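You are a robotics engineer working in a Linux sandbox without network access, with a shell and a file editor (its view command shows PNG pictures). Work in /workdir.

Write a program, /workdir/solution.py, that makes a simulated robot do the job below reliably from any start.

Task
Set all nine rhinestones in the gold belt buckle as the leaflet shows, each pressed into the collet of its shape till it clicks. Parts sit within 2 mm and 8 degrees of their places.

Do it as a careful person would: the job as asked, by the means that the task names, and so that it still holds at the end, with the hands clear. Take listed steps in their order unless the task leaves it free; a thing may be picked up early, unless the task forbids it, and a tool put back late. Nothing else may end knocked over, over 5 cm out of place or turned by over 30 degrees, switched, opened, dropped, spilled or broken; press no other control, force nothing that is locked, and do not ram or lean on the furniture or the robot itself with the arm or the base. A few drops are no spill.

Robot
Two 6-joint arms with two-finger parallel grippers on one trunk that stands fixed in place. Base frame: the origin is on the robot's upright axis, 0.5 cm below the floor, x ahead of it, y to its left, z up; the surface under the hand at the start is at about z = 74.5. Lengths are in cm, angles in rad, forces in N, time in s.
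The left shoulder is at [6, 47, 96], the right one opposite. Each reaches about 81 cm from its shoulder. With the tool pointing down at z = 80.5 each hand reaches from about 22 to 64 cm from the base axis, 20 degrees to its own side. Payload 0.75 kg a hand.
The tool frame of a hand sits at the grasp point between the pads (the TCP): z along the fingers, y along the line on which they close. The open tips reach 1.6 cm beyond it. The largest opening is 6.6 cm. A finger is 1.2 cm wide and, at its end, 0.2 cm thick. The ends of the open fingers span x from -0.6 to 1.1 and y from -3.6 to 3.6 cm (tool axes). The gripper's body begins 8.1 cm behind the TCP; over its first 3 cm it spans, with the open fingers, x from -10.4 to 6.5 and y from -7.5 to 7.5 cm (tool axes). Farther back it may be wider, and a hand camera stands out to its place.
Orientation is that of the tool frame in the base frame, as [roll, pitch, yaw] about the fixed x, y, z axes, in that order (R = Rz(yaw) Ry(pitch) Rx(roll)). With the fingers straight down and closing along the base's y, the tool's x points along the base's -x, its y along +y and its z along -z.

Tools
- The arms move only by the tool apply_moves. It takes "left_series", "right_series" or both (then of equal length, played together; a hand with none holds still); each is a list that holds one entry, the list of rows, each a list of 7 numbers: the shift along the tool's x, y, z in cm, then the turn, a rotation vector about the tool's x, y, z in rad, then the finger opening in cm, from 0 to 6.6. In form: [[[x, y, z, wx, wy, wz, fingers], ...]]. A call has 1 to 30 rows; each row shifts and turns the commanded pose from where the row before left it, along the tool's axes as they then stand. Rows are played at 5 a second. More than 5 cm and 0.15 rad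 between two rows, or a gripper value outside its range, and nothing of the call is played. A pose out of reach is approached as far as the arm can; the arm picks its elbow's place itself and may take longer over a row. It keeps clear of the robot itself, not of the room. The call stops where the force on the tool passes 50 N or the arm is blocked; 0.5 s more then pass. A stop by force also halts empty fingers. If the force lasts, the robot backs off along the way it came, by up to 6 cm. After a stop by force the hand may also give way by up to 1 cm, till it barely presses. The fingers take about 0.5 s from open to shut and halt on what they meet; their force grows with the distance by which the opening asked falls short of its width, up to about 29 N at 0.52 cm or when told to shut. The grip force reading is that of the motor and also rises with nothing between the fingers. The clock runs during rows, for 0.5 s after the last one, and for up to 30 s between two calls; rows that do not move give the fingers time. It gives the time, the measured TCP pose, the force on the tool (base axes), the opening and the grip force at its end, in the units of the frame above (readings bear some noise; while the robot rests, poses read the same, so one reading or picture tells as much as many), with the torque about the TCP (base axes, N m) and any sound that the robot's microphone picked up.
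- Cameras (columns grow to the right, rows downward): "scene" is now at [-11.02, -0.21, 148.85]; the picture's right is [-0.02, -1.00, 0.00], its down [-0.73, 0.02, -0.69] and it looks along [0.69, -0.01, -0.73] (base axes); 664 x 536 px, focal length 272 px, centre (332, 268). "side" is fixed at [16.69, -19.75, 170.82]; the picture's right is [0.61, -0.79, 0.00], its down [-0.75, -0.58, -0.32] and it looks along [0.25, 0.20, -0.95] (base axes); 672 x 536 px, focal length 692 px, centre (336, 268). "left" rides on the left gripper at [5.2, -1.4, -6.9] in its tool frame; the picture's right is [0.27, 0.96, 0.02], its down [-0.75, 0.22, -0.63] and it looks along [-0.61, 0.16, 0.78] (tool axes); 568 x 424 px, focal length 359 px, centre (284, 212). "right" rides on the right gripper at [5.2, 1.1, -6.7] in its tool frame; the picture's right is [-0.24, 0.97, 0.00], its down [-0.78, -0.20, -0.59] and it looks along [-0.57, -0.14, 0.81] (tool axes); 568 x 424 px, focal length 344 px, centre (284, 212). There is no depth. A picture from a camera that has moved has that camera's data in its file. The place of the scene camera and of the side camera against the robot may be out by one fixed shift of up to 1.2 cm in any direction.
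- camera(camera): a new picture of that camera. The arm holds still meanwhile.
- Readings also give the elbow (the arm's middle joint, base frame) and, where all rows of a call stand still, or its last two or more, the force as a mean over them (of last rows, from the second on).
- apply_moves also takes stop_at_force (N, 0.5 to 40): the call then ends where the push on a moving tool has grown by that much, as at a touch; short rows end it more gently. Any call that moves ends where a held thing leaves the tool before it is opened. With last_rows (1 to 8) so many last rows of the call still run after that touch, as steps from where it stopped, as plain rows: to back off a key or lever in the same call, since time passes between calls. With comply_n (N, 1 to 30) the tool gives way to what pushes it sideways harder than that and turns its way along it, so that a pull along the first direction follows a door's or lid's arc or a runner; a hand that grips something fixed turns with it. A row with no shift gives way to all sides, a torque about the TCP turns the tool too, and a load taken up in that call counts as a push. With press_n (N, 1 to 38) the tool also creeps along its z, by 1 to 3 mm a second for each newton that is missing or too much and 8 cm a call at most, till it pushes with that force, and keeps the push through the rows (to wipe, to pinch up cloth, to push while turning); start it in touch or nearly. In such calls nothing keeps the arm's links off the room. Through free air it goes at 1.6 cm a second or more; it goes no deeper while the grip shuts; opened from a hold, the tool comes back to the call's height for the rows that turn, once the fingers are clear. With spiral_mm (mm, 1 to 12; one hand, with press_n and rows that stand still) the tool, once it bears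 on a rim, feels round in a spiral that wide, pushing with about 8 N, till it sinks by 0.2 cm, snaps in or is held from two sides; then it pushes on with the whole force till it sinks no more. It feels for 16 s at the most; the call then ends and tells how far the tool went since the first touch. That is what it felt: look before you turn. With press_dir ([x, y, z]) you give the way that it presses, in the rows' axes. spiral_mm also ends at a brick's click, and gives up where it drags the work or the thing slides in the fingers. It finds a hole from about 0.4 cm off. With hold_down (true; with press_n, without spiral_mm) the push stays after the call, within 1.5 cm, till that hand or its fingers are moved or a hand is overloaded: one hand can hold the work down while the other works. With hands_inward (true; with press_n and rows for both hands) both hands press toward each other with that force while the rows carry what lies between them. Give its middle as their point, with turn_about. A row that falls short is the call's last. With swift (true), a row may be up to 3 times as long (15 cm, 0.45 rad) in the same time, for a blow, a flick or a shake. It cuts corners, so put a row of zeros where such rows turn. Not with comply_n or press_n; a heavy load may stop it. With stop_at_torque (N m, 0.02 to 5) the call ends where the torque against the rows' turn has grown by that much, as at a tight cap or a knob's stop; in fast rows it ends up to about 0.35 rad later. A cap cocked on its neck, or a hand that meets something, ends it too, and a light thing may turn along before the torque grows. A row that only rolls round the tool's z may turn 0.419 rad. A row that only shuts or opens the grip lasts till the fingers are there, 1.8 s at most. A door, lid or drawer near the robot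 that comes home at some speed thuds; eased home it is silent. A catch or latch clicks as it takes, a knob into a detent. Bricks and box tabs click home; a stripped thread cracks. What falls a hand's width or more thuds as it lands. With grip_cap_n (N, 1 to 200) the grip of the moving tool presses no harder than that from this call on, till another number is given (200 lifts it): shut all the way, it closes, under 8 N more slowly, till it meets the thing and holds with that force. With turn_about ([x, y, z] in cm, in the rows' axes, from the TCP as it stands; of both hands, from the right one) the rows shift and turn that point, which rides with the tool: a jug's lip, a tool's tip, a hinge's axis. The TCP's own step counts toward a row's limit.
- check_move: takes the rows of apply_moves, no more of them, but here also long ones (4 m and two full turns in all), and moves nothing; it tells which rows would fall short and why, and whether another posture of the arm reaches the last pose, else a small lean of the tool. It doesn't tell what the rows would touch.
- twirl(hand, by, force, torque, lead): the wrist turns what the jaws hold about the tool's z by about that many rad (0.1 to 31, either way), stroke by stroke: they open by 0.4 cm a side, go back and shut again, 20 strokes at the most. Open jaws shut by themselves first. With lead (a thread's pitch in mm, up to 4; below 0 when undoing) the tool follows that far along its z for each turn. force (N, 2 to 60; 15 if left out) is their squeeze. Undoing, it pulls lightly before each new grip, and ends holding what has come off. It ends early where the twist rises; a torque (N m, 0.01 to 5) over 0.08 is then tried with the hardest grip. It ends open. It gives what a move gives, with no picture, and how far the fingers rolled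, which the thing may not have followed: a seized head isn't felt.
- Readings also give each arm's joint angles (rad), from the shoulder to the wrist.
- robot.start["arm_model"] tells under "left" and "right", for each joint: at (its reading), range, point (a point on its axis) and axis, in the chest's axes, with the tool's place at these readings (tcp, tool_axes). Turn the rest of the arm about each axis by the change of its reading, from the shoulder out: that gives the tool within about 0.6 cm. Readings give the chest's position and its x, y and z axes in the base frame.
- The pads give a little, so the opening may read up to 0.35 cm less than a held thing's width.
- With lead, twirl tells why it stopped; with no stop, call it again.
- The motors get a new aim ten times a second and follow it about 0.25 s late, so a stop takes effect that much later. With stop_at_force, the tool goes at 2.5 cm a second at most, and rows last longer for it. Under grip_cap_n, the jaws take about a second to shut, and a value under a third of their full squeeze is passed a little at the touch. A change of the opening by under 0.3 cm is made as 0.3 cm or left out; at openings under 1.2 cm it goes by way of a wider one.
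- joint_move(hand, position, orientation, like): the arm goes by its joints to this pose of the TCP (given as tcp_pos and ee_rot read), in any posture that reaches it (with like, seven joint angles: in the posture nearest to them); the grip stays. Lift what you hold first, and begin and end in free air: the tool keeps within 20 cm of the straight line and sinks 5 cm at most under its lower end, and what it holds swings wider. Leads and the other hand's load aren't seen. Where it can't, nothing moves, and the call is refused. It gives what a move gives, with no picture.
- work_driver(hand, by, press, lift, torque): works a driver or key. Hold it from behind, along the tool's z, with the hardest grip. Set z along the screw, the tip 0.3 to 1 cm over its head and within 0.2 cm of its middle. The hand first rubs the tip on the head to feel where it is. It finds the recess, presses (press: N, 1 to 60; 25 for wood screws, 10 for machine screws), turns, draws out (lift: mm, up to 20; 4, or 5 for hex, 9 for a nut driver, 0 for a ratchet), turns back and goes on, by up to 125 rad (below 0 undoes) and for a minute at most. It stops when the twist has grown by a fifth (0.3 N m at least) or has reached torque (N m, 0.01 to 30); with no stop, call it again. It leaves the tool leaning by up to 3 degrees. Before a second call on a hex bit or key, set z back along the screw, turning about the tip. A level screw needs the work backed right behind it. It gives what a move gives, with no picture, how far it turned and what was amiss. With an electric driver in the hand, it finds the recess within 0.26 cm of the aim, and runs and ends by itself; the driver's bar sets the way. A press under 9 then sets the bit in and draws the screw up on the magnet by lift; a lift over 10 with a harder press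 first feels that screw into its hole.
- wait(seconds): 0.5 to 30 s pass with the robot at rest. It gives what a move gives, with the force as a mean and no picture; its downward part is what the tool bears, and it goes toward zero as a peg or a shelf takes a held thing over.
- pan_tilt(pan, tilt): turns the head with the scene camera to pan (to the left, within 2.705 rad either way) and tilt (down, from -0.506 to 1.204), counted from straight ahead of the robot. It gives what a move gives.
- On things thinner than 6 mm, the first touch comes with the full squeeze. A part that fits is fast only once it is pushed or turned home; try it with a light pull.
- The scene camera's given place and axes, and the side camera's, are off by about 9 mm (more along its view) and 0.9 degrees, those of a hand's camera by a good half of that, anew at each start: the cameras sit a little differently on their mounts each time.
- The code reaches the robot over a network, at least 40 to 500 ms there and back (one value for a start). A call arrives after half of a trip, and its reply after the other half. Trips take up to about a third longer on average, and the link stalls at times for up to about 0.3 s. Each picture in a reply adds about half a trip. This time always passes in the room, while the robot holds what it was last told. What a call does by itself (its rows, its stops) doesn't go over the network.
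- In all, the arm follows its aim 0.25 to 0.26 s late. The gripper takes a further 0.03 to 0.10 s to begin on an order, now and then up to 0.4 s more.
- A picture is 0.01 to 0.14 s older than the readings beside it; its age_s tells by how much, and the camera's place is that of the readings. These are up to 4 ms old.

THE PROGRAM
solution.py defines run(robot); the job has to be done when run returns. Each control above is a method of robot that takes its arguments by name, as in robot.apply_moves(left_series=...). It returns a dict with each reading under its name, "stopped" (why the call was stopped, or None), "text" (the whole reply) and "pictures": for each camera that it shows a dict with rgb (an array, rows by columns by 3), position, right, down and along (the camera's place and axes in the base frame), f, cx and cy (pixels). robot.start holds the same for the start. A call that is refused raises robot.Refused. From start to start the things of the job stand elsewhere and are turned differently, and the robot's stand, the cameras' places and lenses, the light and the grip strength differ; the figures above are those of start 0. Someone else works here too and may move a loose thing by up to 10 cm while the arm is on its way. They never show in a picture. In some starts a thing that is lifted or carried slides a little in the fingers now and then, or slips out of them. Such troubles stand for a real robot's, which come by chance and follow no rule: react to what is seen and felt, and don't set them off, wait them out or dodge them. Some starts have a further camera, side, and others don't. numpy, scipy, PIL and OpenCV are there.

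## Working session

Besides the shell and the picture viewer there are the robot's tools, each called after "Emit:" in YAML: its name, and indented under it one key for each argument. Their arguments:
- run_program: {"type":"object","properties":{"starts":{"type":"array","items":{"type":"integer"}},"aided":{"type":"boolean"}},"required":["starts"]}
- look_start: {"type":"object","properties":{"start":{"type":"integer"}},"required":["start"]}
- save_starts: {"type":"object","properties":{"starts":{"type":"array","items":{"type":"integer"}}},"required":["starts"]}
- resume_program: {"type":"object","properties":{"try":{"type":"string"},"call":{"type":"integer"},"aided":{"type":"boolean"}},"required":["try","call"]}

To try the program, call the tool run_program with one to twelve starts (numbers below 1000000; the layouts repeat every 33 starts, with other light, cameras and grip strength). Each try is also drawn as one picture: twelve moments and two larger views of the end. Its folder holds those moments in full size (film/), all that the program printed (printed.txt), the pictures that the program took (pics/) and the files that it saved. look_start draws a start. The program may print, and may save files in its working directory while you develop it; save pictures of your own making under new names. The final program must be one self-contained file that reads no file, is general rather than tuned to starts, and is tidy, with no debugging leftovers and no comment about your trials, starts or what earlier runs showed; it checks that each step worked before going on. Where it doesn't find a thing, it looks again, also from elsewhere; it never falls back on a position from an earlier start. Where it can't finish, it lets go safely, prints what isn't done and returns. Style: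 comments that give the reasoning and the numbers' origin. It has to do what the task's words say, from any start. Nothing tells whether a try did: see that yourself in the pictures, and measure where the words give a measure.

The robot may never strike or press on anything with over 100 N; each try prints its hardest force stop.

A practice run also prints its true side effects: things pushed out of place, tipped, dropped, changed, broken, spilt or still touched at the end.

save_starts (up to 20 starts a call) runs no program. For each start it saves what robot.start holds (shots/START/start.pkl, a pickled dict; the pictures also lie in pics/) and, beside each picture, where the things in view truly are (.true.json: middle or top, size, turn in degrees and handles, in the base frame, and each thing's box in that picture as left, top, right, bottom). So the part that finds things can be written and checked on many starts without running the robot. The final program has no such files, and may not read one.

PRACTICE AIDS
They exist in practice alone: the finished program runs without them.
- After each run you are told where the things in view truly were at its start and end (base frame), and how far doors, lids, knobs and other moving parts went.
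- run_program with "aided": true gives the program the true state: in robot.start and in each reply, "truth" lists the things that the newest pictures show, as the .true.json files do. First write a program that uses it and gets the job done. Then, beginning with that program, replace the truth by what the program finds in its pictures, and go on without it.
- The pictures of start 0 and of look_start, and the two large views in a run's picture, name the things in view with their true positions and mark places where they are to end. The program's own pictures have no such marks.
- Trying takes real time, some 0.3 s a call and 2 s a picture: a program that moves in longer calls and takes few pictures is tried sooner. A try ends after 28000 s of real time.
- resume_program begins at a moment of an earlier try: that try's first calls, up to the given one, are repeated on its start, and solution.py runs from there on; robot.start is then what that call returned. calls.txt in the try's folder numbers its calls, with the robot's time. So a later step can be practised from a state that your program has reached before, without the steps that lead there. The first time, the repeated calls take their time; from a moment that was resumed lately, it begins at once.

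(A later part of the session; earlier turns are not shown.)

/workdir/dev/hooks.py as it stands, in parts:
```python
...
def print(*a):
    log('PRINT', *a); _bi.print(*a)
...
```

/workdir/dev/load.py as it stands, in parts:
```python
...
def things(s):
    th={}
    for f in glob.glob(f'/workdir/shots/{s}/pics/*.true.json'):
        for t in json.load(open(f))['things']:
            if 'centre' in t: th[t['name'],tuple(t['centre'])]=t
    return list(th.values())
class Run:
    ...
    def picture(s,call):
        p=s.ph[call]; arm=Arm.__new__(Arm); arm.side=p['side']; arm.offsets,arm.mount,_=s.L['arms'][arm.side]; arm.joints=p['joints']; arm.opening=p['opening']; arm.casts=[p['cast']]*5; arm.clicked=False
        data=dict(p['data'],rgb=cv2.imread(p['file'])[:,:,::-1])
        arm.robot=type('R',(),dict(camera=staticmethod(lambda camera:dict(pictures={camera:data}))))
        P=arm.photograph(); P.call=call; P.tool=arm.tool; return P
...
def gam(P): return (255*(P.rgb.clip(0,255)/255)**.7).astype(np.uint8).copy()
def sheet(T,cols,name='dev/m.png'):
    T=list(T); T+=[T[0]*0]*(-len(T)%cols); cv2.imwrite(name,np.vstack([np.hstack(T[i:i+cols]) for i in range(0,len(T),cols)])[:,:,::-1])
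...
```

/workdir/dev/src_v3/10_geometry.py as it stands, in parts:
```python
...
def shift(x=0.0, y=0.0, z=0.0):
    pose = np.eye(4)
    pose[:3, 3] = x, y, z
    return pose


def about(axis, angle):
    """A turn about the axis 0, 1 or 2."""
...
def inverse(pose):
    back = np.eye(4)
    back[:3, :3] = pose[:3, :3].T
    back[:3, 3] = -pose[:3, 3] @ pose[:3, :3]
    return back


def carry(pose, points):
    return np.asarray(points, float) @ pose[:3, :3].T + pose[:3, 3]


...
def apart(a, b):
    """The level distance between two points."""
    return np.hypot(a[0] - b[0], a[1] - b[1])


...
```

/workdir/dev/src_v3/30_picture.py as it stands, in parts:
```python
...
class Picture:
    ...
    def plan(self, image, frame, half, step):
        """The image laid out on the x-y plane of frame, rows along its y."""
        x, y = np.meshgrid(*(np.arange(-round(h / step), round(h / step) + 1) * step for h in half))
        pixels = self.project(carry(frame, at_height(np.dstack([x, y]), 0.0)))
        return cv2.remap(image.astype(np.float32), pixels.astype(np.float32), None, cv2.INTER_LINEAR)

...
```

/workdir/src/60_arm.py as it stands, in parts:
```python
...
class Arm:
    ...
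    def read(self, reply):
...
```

Emit:
run_program:
  starts: [0,3,4,7,10,11,13,14,15,16]
  aided: true

```text
start 0: the program ran to its end; ended at 1112 s after 516 calls; force stops 0; side effects: none; picture: runs/018_start0/film.png
truly, at the start (base frame, cm): 
truly, at the end (base frame, cm): oblong red rhinestone middle [49.3, -13.0, 77.9], turned -88.0 degrees; square green rhinestone middle [49.4, -16.7, 77.9], turned 2.0 degrees; square green rhinestone middle [49.2, -9.3, 77.9], turned 92.0 degrees; pointed purple rhinestone middle [49.5, -19.8, 77.9], turned -89.0 degrees; pointed purple rhinestone middle [49.1, -6.2, 77.9], turned -89.0 degrees; round pink rhinestone middle [45.8, -11.0, 77.9], turned -149.0 degrees; round pink rhinestone middle [46.0, -15.2, 77.9], turned 31.0 degrees; round pink rhinestone middle [52.6, -10.8, 77.9], turned -86.0 degrees; round pink rhinestone middle [52.7, -15.0, 77.9], turned 32.0 degrees; faceted pink bead middle [36.0, -51.3, 76.1], turned -73.0 degrees; gold spacer bead middle [40.5, -49.9, 75.8], turned -73.0 degrees; round cream bead middle [37.4, -55.9, 76.0], turned -73.0 degrees; red barrel bead middle [44.9, -48.6, 76.5], turned -73.0 degrees; bead board middle [41.2, -52.2, 74.9], turned -73.0 degrees; gold spacer bead middle [41.8, -54.5, 75.8], turned -73.0 degrees; faceted blue bead middle [46.3, -53.2, 76.1], turned -73.0 degrees
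Setback: there is no view of the place
Setback: the square green stone isn't where it was
Setback: there is no view of the place
Setback: there is no view of the place
Setback: the round pink stone doesn't show from the side
Setback: there is no view of the place

start 3: the program ran to its end; ended at 1427 s after 575 calls; force stops 0; side effects: none; picture: runs/018_start3/film.png
truly, at the start (base frame, cm): oblong red rhinestone middle [39.9, 11.7, 73.8], turned -74.0 degrees; square green rhinestone middle [62.7, -21.3, 73.8], turned -163.0 degrees; square green rhinestone middle [37.5, -6.1, 73.8], turned -159.0 degrees; pointed purple rhinestone middle [60.1, 0.5, 73.8], turned -18.0 degrees; pointed purple rhinestone middle [41.5, 6.2, 73.8], turned 17.0 degrees; round pink rhinestone middle [37.4, 0.2, 73.8], turned 1.0 degrees; round pink rhinestone middle [53.5, -12.9, 74.9], turned -164.0 degrees; round pink rhinestone middle [44.7, -26.2, 73.8], turned -158.0 degrees; round pink rhinestone middle [31.2, -5.6, 73.8], turned -30.0 degrees; gold belt buckle middle [50.3, 2.1, 75.9], turned -84.0 degrees; stone board middle [50.7, 19.9, 73.7], turned -95.0 degrees; stone board middle [55.0, -15.0, 73.7], turned -84.0 degrees; faceted pink bead middle [43.8, -38.7, 74.9], turned -130.0 degrees; round cream bead middle [40.5, -42.5, 74.8], turned -130.0 degrees; bead board middle [45.9, -43.7, 73.7], turned -130.0 degrees; gold spacer bead middle [44.2, -45.6, 74.6], turned -130.0 degrees
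truly, at the end (base frame, cm): oblong red rhinestone middle [50.4, 2.1, 76.5], turned -84.0 degrees; square green rhinestone middle [50.0, 5.7, 76.5], turned 6.0 degrees; square green rhinestone middle [50.7, -1.4, 76.5], turned 96.0 degrees; pointed purple rhinestone middle [51.1, -4.5, 76.5], turned -85.0 degrees; pointed purple rhinestone middle [49.7, 8.7, 76.5], turned -84.0 degrees; round pink rhinestone middle [46.9, 3.8, 76.5], turned 6.0 degrees; round pink rhinestone middle [47.3, -0.2, 76.5], turned -83.0 degrees; round pink rhinestone middle [53.8, 0.4, 76.5], turned -52.0 degrees; round pink rhinestone middle [53.4, 4.5, 76.5], turned 36.0 degrees; round cream bead middle [40.5, -42.5, 74.8], turned -130.0 degrees; faceted pink bead middle [43.8, -38.7, 74.9], turned -130.0 degrees; gold spacer bead middle [44.2, -45.6, 74.6], turned -130.0 degrees; gold spacer bead middle [47.5, -41.8, 74.6], turned -130.0 degrees; bead board middle [45.9, -43.7, 73.7], turned -130.0 degrees; faceted blue bead middle [47.9, -48.7, 74.9], turned -130.0 degrees; red barrel bead middle [51.2, -44.9, 75.2], turned -130.0 degrees
Setback: there is no view of the place
Setback: the stone has turned too far in the fingers
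Setback: a finger met something beside the stone
Setback: there is no view of the place
Setback: there is no view of the place
Setback: there is no view of the place

start 4: the program ran to its end; ended at 1234 s after 571 calls; force stops 0; side effects: none; picture: runs/018_start4/film.png
truly, at the start (base frame, cm): oblong red rhinestone middle [36.8, 22.7, 74.5], turned -144.0 degrees; square green rhinestone middle [47.3, -17.2, 75.5], turned -1.0 degrees; square green rhinestone middle [40.3, 9.4, 74.5], turned -8.0 degrees; pointed purple rhinestone middle [54.1, -3.6, 74.5], turned -66.0 degrees; pointed purple rhinestone middle [32.3, 14.4, 74.5], turned 105.0 degrees; round pink rhinestone middle [59.2, 5.1, 74.5], turned 35.0 degrees; round pink rhinestone middle [46.1, 23.7, 75.5], turned -130.0 degrees; round pink rhinestone middle [55.9, 27.7, 75.5], turned 81.0 degrees; round pink rhinestone middle [54.9, -23.7, 74.5], turned -127.0 degrees; stone board middle [49.6, 25.6, 74.4], turned -78.0 degrees; stone board middle [47.6, -13.3, 74.4], turned -98.0 degrees; gold belt buckle middle [49.7, 7.3, 76.6], turned -89.0 degrees; red barrel bead middle [43.9, -26.4, 76.0], turned -42.0 degrees; gold spacer bead middle [40.6, -30.1, 75.4], turned -42.0 degrees; faceted pink bead middle [37.2, -33.8, 75.7], turned -42.0 degrees; bead board middle [42.5, -31.8, 74.4], turned -42.0 degrees
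truly, at the end (base frame, cm): oblong red rhinestone middle [49.8, 7.3, 77.2], turned 91.0 degrees; square green rhinestone middle [49.9, 3.9, 77.2], turned 92.0 degrees; square green rhinestone middle [49.7, 10.8, 77.2], turned -179.0 degrees; pointed purple rhinestone middle [49.9, 0.9, 77.2], turned 91.0 degrees; pointed purple rhinestone middle [49.6, 13.8, 77.2], turned -88.0 degrees; round pink rhinestone middle [46.5, 9.2, 77.2], turned 91.0 degrees; round pink rhinestone middle [46.6, 5.3, 77.2], turned -149.0 degrees; round pink rhinestone middle [52.9, 9.4, 77.2], turned 23.0 degrees; round pink rhinestone middle [53.0, 5.4, 77.2], turned -29.0 degrees; faceted pink bead middle [37.2, -33.8, 75.7], turned -42.0 degrees; round cream bead middle [41.0, -37.3, 75.6], turned -42.0 degrees; gold spacer bead middle [40.6, -30.1, 75.4], turned -42.0 degrees; bare gold stem middle [48.8, -50.7, 83.4], turned -89.0 degrees; gold spacer bead middle [44.4, -33.6, 75.4], turned -42.0 degrees; bead board middle [42.5, -31.8, 74.4], turned -42.0 degrees; red barrel bead middle [43.9, -26.4, 76.0], turned -42.0 degrees
Setback: there is no view of the place
Setback: there is no view of the place
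Setback: the pointed purple stone doesn't show from the side
Setback: the pointed purple stone didn't click
Setback: there is no view of the place
Setback: the round pink stone doesn't show from the side
Setback: the round pink stone doesn't show from the side
Setback: there is no view of the place

start 7: the program ran to its end; ended at 1351 s after 538 calls; force stops 0; side effects: none; picture: runs/018_start7/film.png
truly, at the start (base frame, cm): oblong red rhinestone middle [47.2, 38.5, 74.4], turned -120.0 degrees; square green rhinestone middle [35.7, 0.1, 74.4], turned 59.0 degrees; square green rhinestone middle [47.3, -7.3, 75.3], turned -62.0 degrees; pointed purple rhinestone middle [52.8, -15.6, 74.4], turned -20.0 degrees; pointed purple rhinestone middle [40.8, -6.7, 75.3], turned -85.0 degrees; round pink rhinestone middle [27.2, 13.9, 74.4], turned 25.0 degrees; round pink rhinestone middle [44.4, 27.4, 74.4], turned 3.0 degrees; round pink rhinestone middle [30.0, 23.2, 75.3], turned -159.0 degrees; round pink rhinestone middle [33.5, -17.8, 74.4], turned 114.0 degrees; stone board middle [46.7, -8.0, 74.2], turned 100.0 degrees; gold belt buckle middle [43.7, 11.4, 76.5], turned -79.0 degrees; red barrel bead middle [44.8, -27.4, 75.8], turned -51.0 degrees; stone board middle [33.5, 27.4, 74.2], turned 106.0 degrees; gold spacer bead middle [40.9, -30.5, 75.2], turned -51.0 degrees; faceted pink bead middle [37.1, -33.7, 75.6], turned -51.0 degrees; faceted blue bead middle [48.1, -31.4, 75.6], turned -51.0 degrees
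truly, at the end (base frame, cm): oblong red rhinestone middle [43.7, 11.4, 77.0], turned -79.0 degrees; square green rhinestone middle [43.0, 14.9, 77.0], turned 11.0 degrees; square green rhinestone middle [44.4, 8.0, 77.0], turned 11.0 degrees; pointed purple rhinestone middle [42.4, 17.9, 77.0], turned 102.0 degrees; pointed purple rhinestone middle [45.0, 5.0, 77.0], turned -80.0 degrees; round pink rhinestone middle [46.5, 14.0, 77.0], turned -173.0 degrees; round pink rhinestone middle [40.1, 12.8, 77.0], turned -19.0 degrees; round pink rhinestone middle [40.9, 8.8, 77.0], turned -74.0 degrees; round pink rhinestone middle [47.2, 10.1, 77.0], turned -109.0 degrees; faceted pink bead middle [37.1, -33.7, 75.6], turned -51.0 degrees; round cream bead middle [40.3, -37.7, 75.4], turned -51.0 degrees; gold spacer bead middle [40.9, -30.5, 75.2], turned -51.0 degrees; gold spacer bead middle [44.2, -34.5, 75.2], turned -51.0 degrees; stone board middle [33.5, 27.4, 74.2], turned 106.0 degrees; bead board middle [42.6, -32.5, 74.3], turned -51.0 degrees; bare gold stem middle [52.6, -45.9, 82.2], turned -79.0 degrees
Setback: there is no view of the place
Setback: there is no view of the place
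Setback: the pointed purple stone isn't where it was
Setback: there is no view of the place
Setback: there is no view of the place

start 10: the program ran to its end; ended at 1265 s after 583 calls; force stops 0; side effects: none; picture: runs/018_start10/film.png
truly, at the start (base frame, cm): oblong red rhinestone middle [46.6, 19.8, 74.8], turned 65.0 degrees; square green rhinestone middle [59.1, 0.0, 73.8], turned -138.0 degrees; square green rhinestone middle [60.2, 11.0, 74.8], turned 52.0 degrees; pointed purple rhinestone middle [56.3, -12.2, 73.8], turned 71.0 degrees; pointed purple rhinestone middle [35.3, -7.3, 73.8], turned -127.0 degrees; round pink rhinestone middle [35.5, -2.5, 73.8], turned 131.0 degrees; round pink rhinestone middle [57.0, -23.4, 73.8], turned -20.0 degrees; round pink rhinestone middle [31.8, -10.6, 73.8], turned 85.0 degrees; round pink rhinestone middle [35.3, 3.3, 73.8], turned -66.0 degrees; gold belt buckle middle [48.7, -6.0, 75.9], turned -96.0 degrees; stone board middle [42.7, -27.3, 73.6], turned -118.0 degrees; stone board middle [52.5, 15.7, 73.6], turned -94.0 degrees
truly, at the end (base frame, cm): oblong red rhinestone middle [48.6, -6.0, 76.5], turned -96.0 degrees; square green rhinestone middle [48.2, -9.6, 76.5], turned 173.0 degrees; square green rhinestone middle [49.0, -2.4, 76.5], turned 84.0 degrees; pointed purple rhinestone middle [47.9, -12.7, 76.5], turned 84.0 degrees; pointed purple rhinestone middle [49.3, 0.7, 76.5], turned 84.0 degrees; round pink rhinestone middle [45.5, -3.6, 76.5], turned 111.0 degrees; round pink rhinestone middle [52.1, -4.3, 76.5], turned 55.0 degrees; round pink rhinestone middle [51.7, -8.4, 76.5], turned -6.0 degrees; round pink rhinestone middle [45.1, -7.7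, 76.5], turned -99.0 degrees; round cream bead middle [39.8, -50.7, 74.7], turned -136.0 degrees; faceted pink bead middle [43.3, -47.3, 74.8], turned -136.0 degrees; gold spacer bead middle [43.1, -54.0, 74.5], turned -136.0 degrees; gold spacer bead middle [46.6, -50.6, 74.5], turned -136.0 degrees; bead board middle [44.8, -52.3, 73.6], turned -136.0 degrees; bare gold stem middle [40.2, -63.4, 82.5], turned -96.0 degrees; stone board middle [42.7, -27.3, 73.6], turned -118.0 degrees
Setback: there is no view of the place
Setback: there is no view of the place
Setback: there is no view of the place
Setback: there is no view of the place
Setback: there is no view of the place

start 11: the program ran to its end; ended at 1997 s after 801 calls; force stops 0; side effects: none; picture: runs/018_start11/film.png
truly, at the start (base frame, cm): oblong red rhinestone middle [27.3, -9.2, 74.8], turned 176.0 degrees; square green rhinestone middle [41.4, -27.8, 75.7], turned 168.0 degrees; square green rhinestone middle [32.2, -12.8, 74.8], turned 73.0 degrees; pointed purple rhinestone middle [29.6, -17.9, 74.8], turned -177.0 degrees; pointed purple rhinestone middle [26.4, 1.3, 74.8], turned 141.0 degrees; round pink rhinestone middle [26.8, -4.2, 74.8], turned -70.0 degrees; round pink rhinestone middle [33.8, -16.7, 74.8], turned 135.0 degrees; round pink rhinestone middle [51.5, -27.0, 74.8], turned 105.0 degrees; round pink rhinestone middle [44.6, -20.0, 74.8], turned 100.0 degrees; stone board middle [38.8, 10.6, 74.7], turned -84.0 degrees; gold belt buckle middle [42.6, -8.1, 76.9], turned -84.0 degrees; stone board middle [41.6, -29.5, 74.7], turned -82.0 degrees; faceted pink bead middle [43.2, -49.6, 76.0], turned -113.0 degrees; leaflet middle [67.7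, -8.4, 88.1], turned -72.0 degrees; round cream bead middle [41.2, -54.4, 75.9], turned -113.0 degrees; bead board middle [46.8, -54.0, 74.7], turned -113.0 degrees
truly, at the end (base frame, cm): oblong red rhinestone middle [42.7, -8.1, 77.5], turned 96.0 degrees; square green rhinestone middle [43.0, -11.6, 77.5], turned -174.0 degrees; square green rhinestone middle [42.3, -4.5, 77.5], turned -83.0 degrees; pointed purple rhinestone middle [42.0, -1.5, 77.5], turned 96.0 degrees; pointed purple rhinestone middle [43.4, -14.7, 77.5], turned -85.0 degrees; round pink rhinestone middle [39.6, -10.4, 77.5], turned 66.0 degrees; round pink rhinestone middle [45.7, -5.7, 77.5], turned -172.0 degrees; round pink rhinestone middle [54.3, -26.5, 74.8], turned 99.0 degrees; round pink rhinestone middle [39.2, -6.4, 77.5], turned 36.0 degrees; cream pearl stud middle [40.5, 52.8, 76.4], turned -139.0 degrees; pink crystal stud middle [43.6, 49.2, 76.5], turned -139.0 degrees; faceted pink bead middle [43.2, -49.6, 76.0], turned -113.0 degrees; cream pearl stud middle [46.7, 45.6, 76.4], turned -139.0 degrees; round cream bead middle [41.2, -54.4, 75.9], turned -113.0 degrees; gold spacer bead middle [47.8, -51.6, 75.6], turned -113.0 degrees; pearl board middle [47.1, 52.2, 75.1], turned -139.0 degrees
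Setback: there is no view of the place
Setback: the square green stone isn't where it was
Setback: there is no view of the place
Setback: there is no view of the place
Setback: a finger met something beside the stone
Setback: a finger met something beside the stone
Setback: a finger met something beside the stone
Setback: what looked like a round pink stone shows another shape
Setback: a finger met something beside the stone
Setback: what looked like a round pink stone shows another shape
Setback: there is no view of the place
Setback: the round pink stone isn't where it was
Setback: a finger met something beside the stone
Setback: there is no view of the place
Setback: a finger met something beside the stone
Setback: the round pink stone isn't where it was
Setback: a finger met something beside the stone
Setback: what looked like a round pink stone shows another shape
Setback: there is no view of the place
Setback: the round pink stone isn't where it was
Setback: there is no view of the place
Setback: the round pink stone isn't where it was
Setback: the round pink stone isn't where it was
Setback: the round pink stone isn't where it was
Setback: the round pink stone isn't where it was
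Setback: a finger met something beside the stone
Setback: a finger met something beside the stone
Setback: what looked like a round pink stone shows another shape
Setback: there is no view of the place
Setback: a finger met something beside the stone
Setback: there is no view of the place
Setback: a finger met something beside the stone
Setback: a finger met something beside the stone
Setback: what looked like a round pink stone shows another shape
Setback: there is no view of the place
Setback: a finger met something beside the stone
Setback: a finger met something beside the stone
Setback: there is no view of the place
Not done: 1 of the round pink stones

start 13: the program ran to its end; ended at 1130 s after 525 calls; force stops 0; side effects: none; picture: runs/018_start13/film.png
truly, at the start (base frame, cm): oblong red rhinestone middle [50.8, 24.0, 73.8], turned -69.0 degrees; square green rhinestone middle [43.5, 15.1, 73.8], turned 130.0 degrees; square green rhinestone middle [24.2, 2.1, 73.8], turned -171.0 degrees; pointed purple rhinestone middle [67.2, -18.7, 73.8], turned 148.0 degrees; pointed purple rhinestone middle [30.0, 5.4, 73.8], turned 70.0 degrees; round pink rhinestone middle [39.6, 22.8, 74.8], turned 48.0 degrees; round pink rhinestone middle [43.9, -12.1, 74.8], turned -152.0 degrees; round pink rhinestone middle [34.2, 9.0, 73.8], turned 54.0 degrees; round pink rhinestone middle [25.4, -4.0, 73.8], turned -180.0 degrees; stone board middle [36.9, 22.1, 73.7], turned -69.0 degrees; gold belt buckle middle [44.9, 4.0, 75.9], turned -75.0 degrees; stone board middle [47.5, -16.6, 73.7], turned -89.0 degrees; leaflet middle [69.5, 12.5, 86.3], turned -71.0 degrees
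truly, at the end (base frame, cm): oblong red rhinestone middle [45.0, 4.0, 76.5], turned -75.0 degrees; square green rhinestone middle [44.0, 7.5, 76.5], turned -75.0 degrees; square green rhinestone middle [45.9, 0.5, 76.5], turned -75.0 degrees; pointed purple rhinestone middle [46.7, -2.5, 76.5], turned 105.0 degrees; pointed purple rhinestone middle [43.2, 10.5, 76.5], turned -75.0 degrees; round pink rhinestone middle [47.6, 6.8, 76.5], turned -16.0 degrees; round pink rhinestone middle [42.3, 1.2, 76.5], turned -105.0 degrees; round pink rhinestone middle [41.3, 5.1, 76.5], turned 13.0 degrees; round pink rhinestone middle [48.7, 2.9, 76.5], turned -15.0 degrees; stone board middle [36.9, 22.1, 73.7], turned -69.0 degrees; faceted pink bead middle [52.7, -37.9, 74.9], turned -24.0 degrees; gold spacer bead middle [54.6, -33.5, 74.5], turned -24.0 degrees; round cream bead middle [57.2, -39.9, 74.8], turned -24.0 degrees; bare gold stem middle [58.0, -52.6, 81.8], turned -75.0 degrees; bead board middle [56.9, -34.5, 73.6], turned -24.0 degrees; red barrel bead middle [56.5, -29.2, 75.1], turned -24.0 degrees
Left out a view: there is no view of the place
Setback: there is no view of the place
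Setback: there is no view of the place
Setback: there is no view of the place
Left out a view: there is no view of the place
Setback: there is no view of the place
Setback: there is no view of the place

start 14: the program ran to its end; ended at 1297 s after 518 calls; force stops 0; side effects: none; picture: runs/018_start14/film.png
truly, at the start (base frame, cm): oblong red rhinestone middle [51.6, 22.7, 75.1], turned 12.0 degrees; square green rhinestone middle [52.0, -27.6, 74.2], turned 26.0 degrees; square green rhinestone middle [39.9, 4.8, 74.2], turned 176.0 degrees; pointed purple rhinestone middle [60.3, -5.3, 74.2], turned -99.0 degrees; pointed purple rhinestone middle [40.2, 19.0, 75.1], turned -167.0 degrees; round pink rhinestone middle [37.3, 0.7, 74.2], turned 57.0 degrees; round pink rhinestone middle [42.2, 10.3, 74.2], turned -164.0 degrees; round pink rhinestone middle [29.3, 0.3, 74.2], turned 104.0 degrees; round pink rhinestone middle [39.4, -22.5, 74.2], turned 135.0 degrees; gold belt buckle middle [50.9, 5.8, 76.2], turned -93.0 degrees; stone board middle [50.4, -13.6, 74.1], turned -139.0 degrees; stone board middle [45.3, 24.7, 74.1], turned -65.0 degrees; faceted pink bead middle [42.6, -36.2, 75.3], turned -78.0 degrees; gold spacer bead middle [47.3, -35.2, 75.0], turned -78.0 degrees; red barrel bead middle [52.0, -34.3, 75.6], turned -78.0 degrees; bead board middle [47.8, -37.7, 74.1], turned -78.0 degrees
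truly, at the end (base frame, cm): oblong red rhinestone middle [50.8, 5.8, 76.8], turned -93.0 degrees; square green rhinestone middle [50.7, 2.4, 76.8], turned 177.0 degrees; square green rhinestone middle [51.0, 9.2, 76.8], turned -93.0 degrees; pointed purple rhinestone middle [51.1, 12.2, 76.8], turned -93.0 degrees; pointed purple rhinestone middle [50.5, -0.6, 76.8], turned 88.0 degrees; round pink rhinestone middle [47.6, 4.0, 76.8], turned 27.0 degrees; round pink rhinestone middle [47.8, 7.9, 76.8], turned 178.0 degrees; round pink rhinestone middle [54.1, 7.6, 76.8], turned -122.0 degrees; round pink rhinestone middle [53.9, 3.7, 76.8], turned -92.0 degrees; round cream bead middle [43.6, -41.1, 75.2], turned -78.0 degrees; faceted pink bead middle [42.6, -36.2, 75.3], turned -78.0 degrees; bare gold stem middle [46.2, -52.1, 82.8], turned -93.0 degrees; gold spacer bead middle [48.3, -40.2, 75.0], turned -78.0 degrees; gold spacer bead middle [47.3, -35.2, 75.0], turned -78.0 degrees; bead board middle [47.8, -37.7, 74.1], turned -78.0 degrees; red barrel bead middle [52.0, -34.3, 75.6], turned -78.0 degrees
Setback: there is no view of the place
Setback: the square green stone isn't where it was
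Setback: there is no view of the place
Setback: there is no view of the place
Setback: there is no view of the place

start 15: the program ran to its end; ended at 1151 s after 505 calls; force stops 0; side effects: none; picture: runs/018_start15/film.png
truly, at the start (base frame, cm): oblong red rhinestone middle [35.6, -3.1, 75.3], turned -35.0 degrees; square green rhinestone middle [30.1, -22.6, 75.3], turned 152.0 degrees; square green rhinestone middle [34.2, 12.1, 75.3], turned 162.0 degrees; pointed purple rhinestone middle [37.0, -20.0, 75.3], turned 39.0 degrees; pointed purple rhinestone middle [33.2, -9.0, 75.3], turned -7.0 degrees; round pink rhinestone middle [68.5, 16.2, 75.3], turned 12.0 degrees; round pink rhinestone middle [51.8, 1.9, 75.3], turned 11.0 degrees; round pink rhinestone middle [42.9, -22.4, 75.3], turned -161.0 degrees; round pink rhinestone middle [55.5, -27.0, 75.3], turned 88.0 degrees; gold belt buckle middle [49.5, -10.0, 77.6], turned -88.0 degrees; stone board middle [46.8, 8.9, 75.3], turned -88.0 degrees; stone board middle [49.6, -33.6, 75.3], turned -103.0 degrees; leaflet middle [69.4, -14.0, 87.1], turned -85.0 degrees; faceted pink bead middle [49.1, -47.7, 76.5], turned -134.0 degrees; round cream bead middle [45.5, -51.5, 76.4], turned -134.0 degrees; gold spacer bead middle [52.7, -51.2, 76.2], turned -134.0 degrees
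truly, at the end (base frame, cm): oblong red rhinestone middle [49.6, -10.0, 78.2], turned 92.0 degrees; square green rhinestone middle [49.4, -6.3, 78.2], turned 92.0 degrees; square green rhinestone middle [49.7, -13.7, 78.2], turned 92.0 degrees; pointed purple rhinestone middle [49.9, -16.9, 78.2], turned -88.0 degrees; pointed purple rhinestone middle [49.3, -3.1, 78.2], turned 92.0 degrees; round pink rhinestone middle [52.9, -7.8, 78.2], turned -60.0 degrees; round pink rhinestone middle [46.3, -12.2, 78.2], turned 29.0 degrees; round pink rhinestone middle [46.1, -8.0, 78.2], turned -58.0 degrees; round pink rhinestone middle [53.0, -11.9, 78.2], turned 35.0 degrees; round cream bead middle [45.5, -51.5, 76.4], turned -134.0 degrees; faceted pink bead middle [49.1, -47.7, 76.5], turned -134.0 degrees; stone board middle [49.6, -33.6, 75.3], turned -103.0 degrees; gold spacer bead middle [49.1, -54.9, 76.2], turned -134.0 degrees; gold spacer bead middle [52.7, -51.2, 76.2], turned -134.0 degrees; bead board middle [50.9, -53.0, 75.2], turned -134.0 degrees; faceted blue bead middle [52.7, -58.4, 76.5], turned -134.0 degrees
Left out a view: there is no view of the place
Setback: there is no view of the place
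Setback: there is no view of the place
Setback: there is no view of the place
Setback: there is no view of the place

start 16: the program ran to its end; ended at 1233 s after 561 calls; force stops 0; side effects: none; picture: runs/018_start16/film.png
truly, at the start (base frame, cm): oblong red rhinestone middle [36.0, 4.0, 74.3], turned -167.0 degrees; square green rhinestone middle [39.7, -9.9, 74.3], turned -71.0 degrees; square green rhinestone middle [41.7, -2.0, 74.3], turned -125.0 degrees; pointed purple rhinestone middle [55.9, 14.3, 74.3], turned -53.0 degrees; pointed purple rhinestone middle [34.5, -11.8, 74.3], turned 101.0 degrees; round pink rhinestone middle [58.3, -0.6, 74.3], turned 129.0 degrees; round pink rhinestone middle [37.2, -2.6, 74.3], turned 34.0 degrees; round pink rhinestone middle [55.2, -13.9, 75.3], turned -139.0 degrees; round pink rhinestone middle [36.4, -6.7, 74.3], turned 116.0 degrees; faceted pink bead middle [44.5, -36.2, 75.4], turned -116.0 degrees; stone board middle [51.5, -14.7, 74.1], turned -86.0 degrees; round cream bead middle [42.3, -40.9, 75.3], turned -116.0 degrees; gold spacer bead middle [49.0, -38.4, 75.1], turned -116.0 degrees; bead board middle [47.9, -40.7, 74.1], turned -116.0 degrees; gold spacer bead middle [46.8, -43.1, 75.1], turned -116.0 degrees; faceted blue bead middle [51.3, -45.2, 75.4], turned -116.0 degrees
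truly, at the end (base frame, cm): oblong red rhinestone middle [49.2, 3.8, 77.0], turned 99.0 degrees; square green rhinestone middle [49.7, 0.2, 77.0], turned 9.0 degrees; square green rhinestone middle [48.6, 7.4, 77.0], turned -81.0 degrees; pointed purple rhinestone middle [48.1, 10.5, 77.0], turned -80.0 degrees; pointed purple rhinestone middle [50.3, -2.9, 77.0], turned -81.0 degrees; round pink rhinestone middle [46.2, 1.2, 77.0], turned 40.0 degrees; round pink rhinestone middle [45.5, 5.3, 77.0], turned 69.0 degrees; round pink rhinestone middle [52.8, 2.3, 77.0], turned -49.0 degrees; round pink rhinestone middle [52.1, 6.4, 77.0], turned 160.0 degrees; round cream bead middle [42.3, -40.9, 75.3], turned -116.0 degrees; faceted pink bead middle [44.5, -36.2, 75.4], turned -116.0 degrees; gold spacer bead middle [46.8, -43.1, 75.1], turned -116.0 degrees; bead board middle [47.9, -40.7, 74.1], turned -116.0 degrees; faceted blue bead middle [51.3, -45.2, 75.4], turned -116.0 degrees; stone board middle [46.2, 23.5, 74.1], turned -35.0 degrees; bare gold stem middle [56.6, -53.8, 82.5], turned -81.0 degrees
Setback: there is no view of the place
Setback: the left hand met something on its way down
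Setback: there is no view of the place
Setback: there is no view of the place
Setback: there is no view of the place
```

```bash
cd /workdir; grep -n "CLICK" runs/018_start11/log.txt | tail -1; awk '/CLICK round pink/{n++} n>=3' runs/018_start11/log.txt | grep -vE "fit_buckle|lying|moved in|slid |calibrated|TEXT" | cut -c1-190 | head -48
```

```text
387:[420] CLICK round pink (1.997, -3.233)
[420] CLICK round pink (1.997, -3.233)
[422]   TRUE [-0.77 -0.11  0.18] yaw 0.5 tilt 0 [76.9, 78.1]
[422] == advance round pink [ 52.057 -27.287  74.907] t 1031.0
[426] measure round pink [ 52.23 -27.07  74.58] tilt 0.0 misfit 0.284 | err [ 0.73 -0.07 -0.22] -6.2 true tilt 0
[426] direct 0.0 right (1.997, 3.233) lean 6.0
[429]   settle 0 [ 0.144  0.178 -0.054] [-2.  3. -1.  8. -2.  5.] 0.83
[430]   settle 1 [-0.057 -0.055  0.008] [ -3.  -5.  12.   5. -11.   8.] 1.04
[431] before round pink [ 52.21 -27.06  74.58] tilt 0.0 misfit 0.202 | err [ 0.71 -0.06 -0.22] -6.5 true tilt 0
[432]   settle 0 [0.261 0.221 0.582] [ -3.  -5.  12.   5. -11.   8.] 7.32
[433] PRINT Setback: a finger met something beside the stone
[433] == advance round pink [ 52.207 -27.064  74.521] t 1060.2
[438] measure round pink [ 52.21 -27.05  74.6 ] tilt 0.0 misfit 0.435 | err [ 0.71 -0.05 -0.2 ] 4.0 true tilt 0
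[438] direct 0.0 right (1.997, 3.233) lean 6.0
[440]   settle 0 [ 0.046 -0.05   0.027] [ -3.  -5.  12.   5. -11.   8.] 0.86
[441] before round pink [ 52.22 -27.06  74.6 ] tilt 0.0 misfit 0.295 | err [ 0.72 -0.06 -0.2 ] 3.6 true tilt 0
[442]   settle 0 [0.244 0.312 0.714] [ -3.  -5.  12.   5. -11.   8.] 7.54
[443] PRINT Setback: a finger met something beside the stone
[443] == advance round pink [ 52.217 -27.064  74.543] t 1085.3
[447] measure round pink [ 52.33 -27.02  74.6 ] tilt 0.0 misfit 0.149 | err [ 0.63 -0.02 -0.2 ] 1.6 true tilt 0
[447] direct 1.392 right (1.997, 3.233) lean 6.0
[449]   settle 0 [0.023 0.114 0.028] [ -3.  -5.  12.   5. -11.   8.] 1.01
[450]   settle 1 [-0.004 -0.027 -0.013] [ -4.  -5.  13.   6. -10.   8.] 1.19
[451] before round pink [ 52.31 -27.05  74.6 ] tilt 0.0 misfit 0.387 | err [ 0.61 -0.05 -0.2 ] 1.4 true tilt 0
[452]   settle 0 [0.15  0.077 0.486] [ -4.  -5.  13.   6. -10.   8.] 5.58
[453]   settle 1 [0.388 0.112 0.662] [ -5.  -0.  20.   8. -21.   5.] 11.46
[454] PRINT Setback: a finger met something beside the stone
[454] == advance round pink [ 44.308 -50.191  74.907] t 1113.2
[459] measure round pink [ 43.76 -49.95  75.93] tilt 0.0 misfit 1.899 | err [ -8.64 -23.15   1.13] 9.1 true tilt 0
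[459] PRINT Setback: what looked like a round pink stone shows another shape
[459] == advance round pink [ 52.31  -27.045  74.542] t 1126.5
[463] measure round pink [ 53.06 -26.88  74.63] tilt 0.0 misfit 0.121 | err [ 0.66 -0.08 -0.17] -2.2 true tilt 0
[463] direct 2.839 right (1.997, 3.233) lean 12.0
[465]   settle 0 [0.099 0.002 0.022] [ -4.  -5.  13.   6. -10.   8.] 0.74
[466] before round pink [ 53.05 -26.83  74.63] tilt 0.0 misfit 0.135 | err [ 0.65 -0.03 -0.17] -2.0 true tilt 0
[467]   settle 0 [0.305 0.169 0.654] [ -4.  -5.  13.   6. -10.   8.] 6.84
[468]   settle 1 [0.443 0.08  0.743] [ -5.  -1.  25.   8. -25.   6.] 13.07
[469] PRINT Setback: a finger met something beside the stone
[469] == advance round pink [ 43.627 -50.     74.907] t 1154.1
[473] measure round pink [ 43.86 -49.9   76.07] tilt 0.0 misfit 1.787 | err [ -9.14 -23.2    1.27] -7.4 true tilt 0
[473] PRINT Setback: what looked like a round pink stone shows another shape
[473] PRINT Setback: there is no view of the place
[479] noted pointed purple [ 72.516 -30.269  74.907] 1.737
[481] noted square green [ 73.019 -31.004  74.907] 1.045
[481] noted pointed purple [ 74.02  -34.274  74.907] 1.268
[481] noted round pink [ 78.538 -31.825  74.907] 1.8
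[483] noted square green [ 75.469 -31.435  74.907] 1.251
[483] noted pointed purple [ 76.45  -34.694  74.907] 1.501
[499] noted square green [ 78.01  -33.24   74.907] 1.008
```

```bash
cd /workdir && cat dev/t8.py; rm -f dev/m.png; a=$(awk '/CLICK round pink/{n++} n>=3' runs/018_start11/log.txt | head -1 | sed 's/^\[\([0-9]*\)\].*/\1/'); python3 dev/t8.py 018_start11 $((a+3)) $((a+27))
```

```text
exec(open('dev/load.py').read())
R=Run(sys.argv[1]); a,b=int(sys.argv[2]),int(sys.argv[3]); T=[]
for c in sorted(R.ph):
    if a<=c<=b:
        im=gam(R.picture(c)); cv2.putText(im,str(c),(4,20),0,.7,(0,255,0),2); T.append(im)
sheet(T[:9],3)
```

View /workdir/dev/m.png

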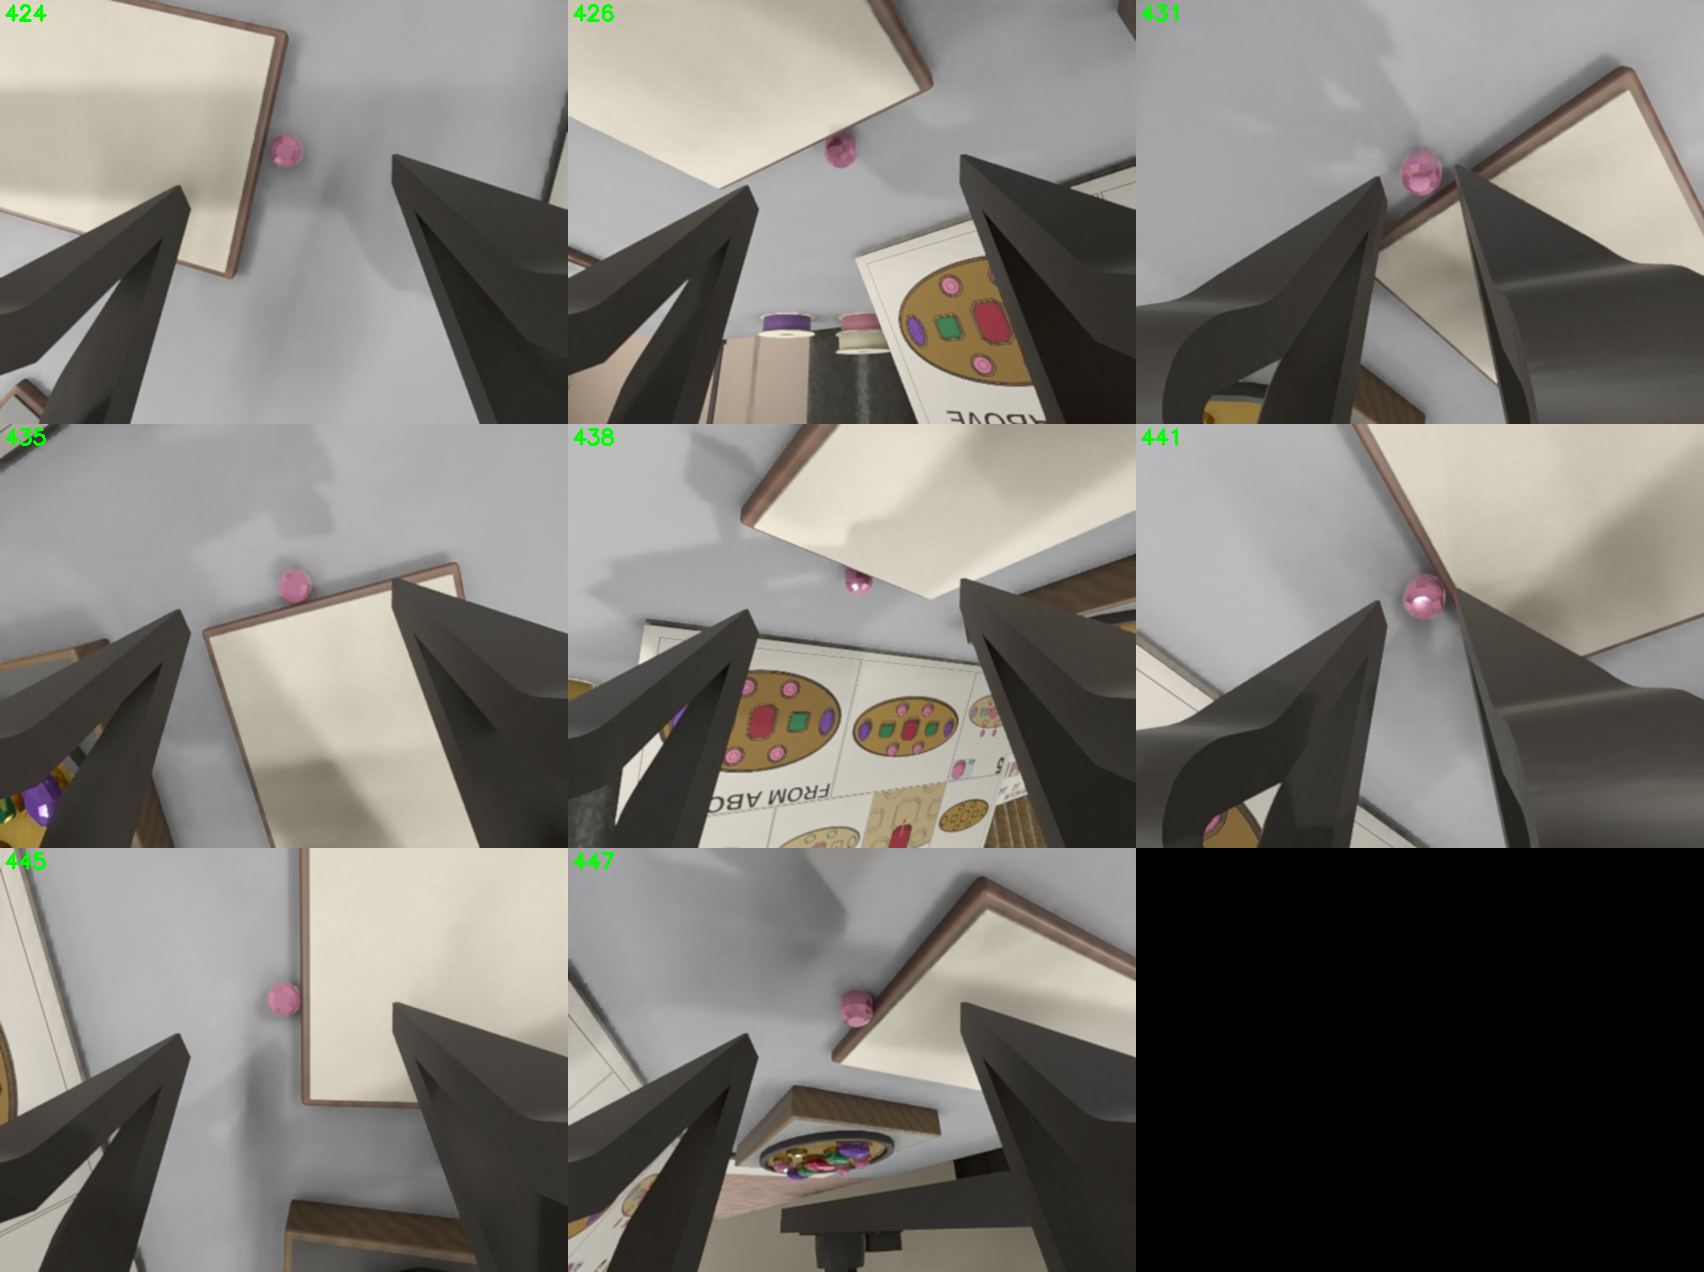

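```bash
cd /workdir && rm -f dev/m.png; cat > dev/t19.py <<'E'
exec(open('dev/load.py').read())
D=[]
for d in sorted(glob.glob('runs/01[678]_*')):
    R=Run(os.path.basename(d)); s=int(d.split('start')[1]); th=things(s); boards=[t for t in th if 'board' in t['name']]
    table=R.buckle[2,3]-2.7*R.scale
    for f in R.fits:
        if f['tag']!='measure' or not f['truth'] or f['misfit']>1.2: continue
        c=np.array(f['truth']['centre']); m=carry(f['pose'],[0,0,.61])
        if apart(c,m)>1.5 or m[2]>table+1.1: continue
        best=(99,None)
        for b in boards:
            B=shift(*b['centre'][:2],0)@about(2,np.radians(b['yaw'])); l=carry(inverse(B),c)[:2]; h=np.array(b['size'][:2])/2
            n=carry(B,[*np.clip(l,-h,h),0])[:2]-c[:2]
            if np.linalg.norm(n)<best[0]: best=(np.linalg.norm(n),np.degrees(np.arctan2(n[1],n[0])))
        D.append(dict(run=os.path.basename(d),call=f['sights'][0][0],kind=f['kind'],pose=f['pose'],board=best,table=table,nb=len(boards)))
pickle.dump(D,open('/tmp/B.pkl','wb')); print(len(D))
T=[];seen={}
for x in sorted(D,key=lambda x:x['board'][0]):
    k=x['run'][4:]; seen[k]=seen.get(k,0)+1
    if seen[k]>2 or len(T)>=32: continue
    P=Run(x['run']).picture(x['call']); F=shift(*x['pose'][:2,3],x['table']+.5)
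    im=np.dstack([P.plan(gam(P)[...,c],F,(4,4),0.04) for c in range(3)])[::-1].astype(np.uint8).copy(); cv2.putText(im,f"{k} {x['board'][0]:.1f}",(2,14),0,.5,(0,255,0),1); T.append(im)
sheet(T,8)
E
python3 dev/t19.py
```

```text
437
```

View /workdir/dev/m.png

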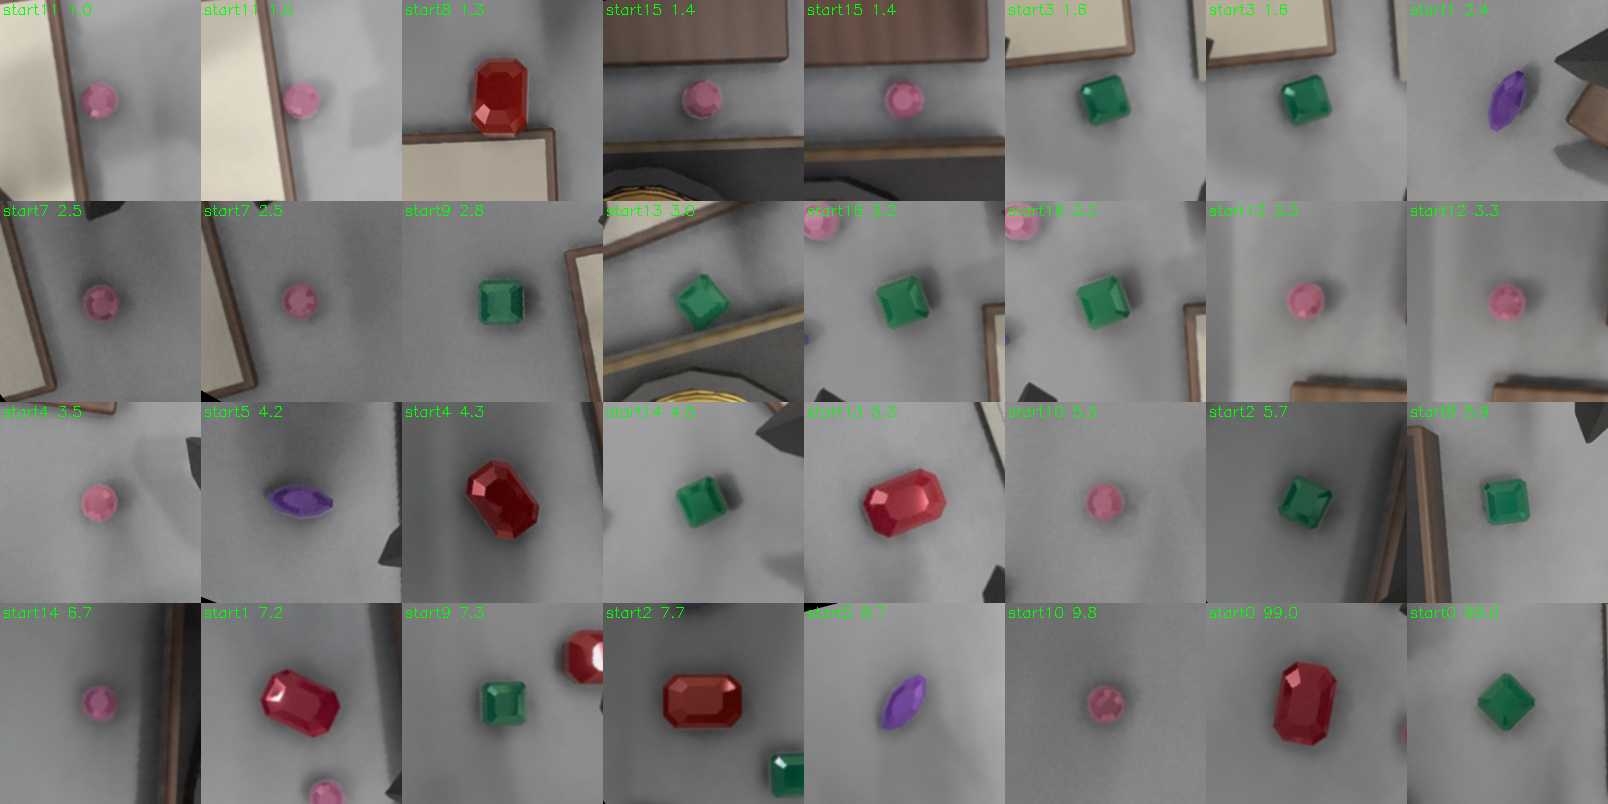

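```bash
cd /workdir && for s in 0 3 4 7 10 14 16; do echo "--- $s"; grep -vE "fit_buckle|lying|calibrated|TEXT|no view|noted|refit|relay " runs/018_start$s/log.txt | grep -B2 PRINT | cut -c1-170; done; grep -h "in collet" runs/018*/log.txt | awk '{print $4,$5,$6,$7,$8}' | python3 -c "
import sys,numpy as np
a=np.loadtxt(sys.stdin); print(len(a)); print(np.percentile(np.c_[np.hypot(a[:,0],a[:,1]),a[:,2:]],[0,10,50,90,98,100],axis=0).round(2))"; grep -c "refit None" runs/018*/log.txt | tr '\n' ' '
```

```text
--- 0
[137]   TRUE [-12.92   4.65  -2.77] yaw 79.2 tilt 0 [74.5, 75.7]
[137] == advance square green [39.97  -3.272 75.357] t 334.2
[141] PRINT Setback: the square green stone isn't where it was
--
[363]   TRUE [-4.87  1.32 -2.77] yaw 14.1 tilt 0 [74.5, 75.7]
[363] == advance round pink [ 55.792 -18.596  77.81 ] t 787.8
[367] PRINT Setback: the round pink stone doesn't show from the side
--- 3
[149]   settle 0 [ 0.063  0.086 -0.031] [ 0.  3. -3.  1. -7.  1.] 1.66
[150]   touch [ 0.167  0.104 -0.058] 1.79
[151] PRINT Setback: the stone has turned too far in the fingers
--
[211] before square green [ 62.58 -21.38  73.68] tilt 0.0 misfit 0.608 | err [-0.12 -0.08 -0.12] 0.1 true tilt 0
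[212]   settle 0 [0.337 0.463 0.847] [ 0.  6. -7.  3. -3.  1.] 7.03
[213] PRINT Setback: a finger met something beside the stone
--- 4
[223]   TRUE [-0.64 -0.26  0.18] yaw 1.7 tilt 0 [76.6, 77.8]
[223] == advance pointed purple [54.222 -1.614 76.956] t 508.7
[228] PRINT Setback: the pointed purple stone doesn't show from the side
--
[335]   press 35 [ 5.44 -4.73 42.48] [ 0.063  0.054 -0.148]
[338]   TRUE [-0.66 -0.25  0.28] yaw 0.2 tilt 0 [76.7, 77.9]
[338] PRINT Setback: the pointed purple stone didn't click
--
[439]   TRUE [-0.79 -0.31  0.28] yaw -0.4 tilt 1 [76.7, 77.9]
[441] == advance round pink [47.424  5.526 77.151] t 959.3
[446] PRINT Setback: the round pink stone doesn't show from the side
--
[489]   TRUE [-0.82 -0.29  0.28] yaw -8.4 tilt 1 [76.7, 78.0]
[491] == advance round pink [53.788  9.565 77.118] t 1058.8
[496] PRINT Setback: the round pink stone doesn't show from the side
--- 7
[267]   TRUE [ 0.51  0.06 -0.11] yaw -0.7 tilt 0 [76.4, 77.7]
[267] == advance pointed purple [ 52.132 -15.729  74.695] t 683.5
[273] PRINT Setback: the pointed purple stone isn't where it was
--- 10
--- 14
[172]   TRUE [ 0.11 -0.13  0.07] yaw -0.0 tilt 0 [76.2, 77.4]
[172] == advance square green [ 52.141 -27.277  74.387] t 457.9
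[178] PRINT Setback: the square green stone isn't where it was
--- 16
[136]   settle 0 [ 0.038 -0.053  0.193] [  1.   7. -12.   5.   2.   4.] 5.34
[137]   settle 1 [0.124 0.011 0.31 ] [  4.   7.  -5.   2. -12.  11.] 9.26
[138] PRINT Setback: the left hand met something on its way down
90
[[ 0.01 -0.04 -0.07  0.44]
 [ 0.01 -0.01 -0.04  0.76]
 [ 0.05  0.05  0.    0.98]
 [ 0.11  0.15  0.04  1.22]
 [ 0.16  0.2   0.06  1.33]
 [ 0.26  0.24  0.07  1.39]]
runs/018_start0/log.txt:11 runs/018_start10/log.txt:12 runs/018_start11/log.txt:7 runs/018_start13/log.txt:9 runs/018_start14/log.txt:6 runs/018_start15/log.txt:11 runs/018_start16/log.txt:10 runs/018_start3/log.txt:9 runs/018_start4/log.txt:10 runs/018_start7/log.txt:12 
```

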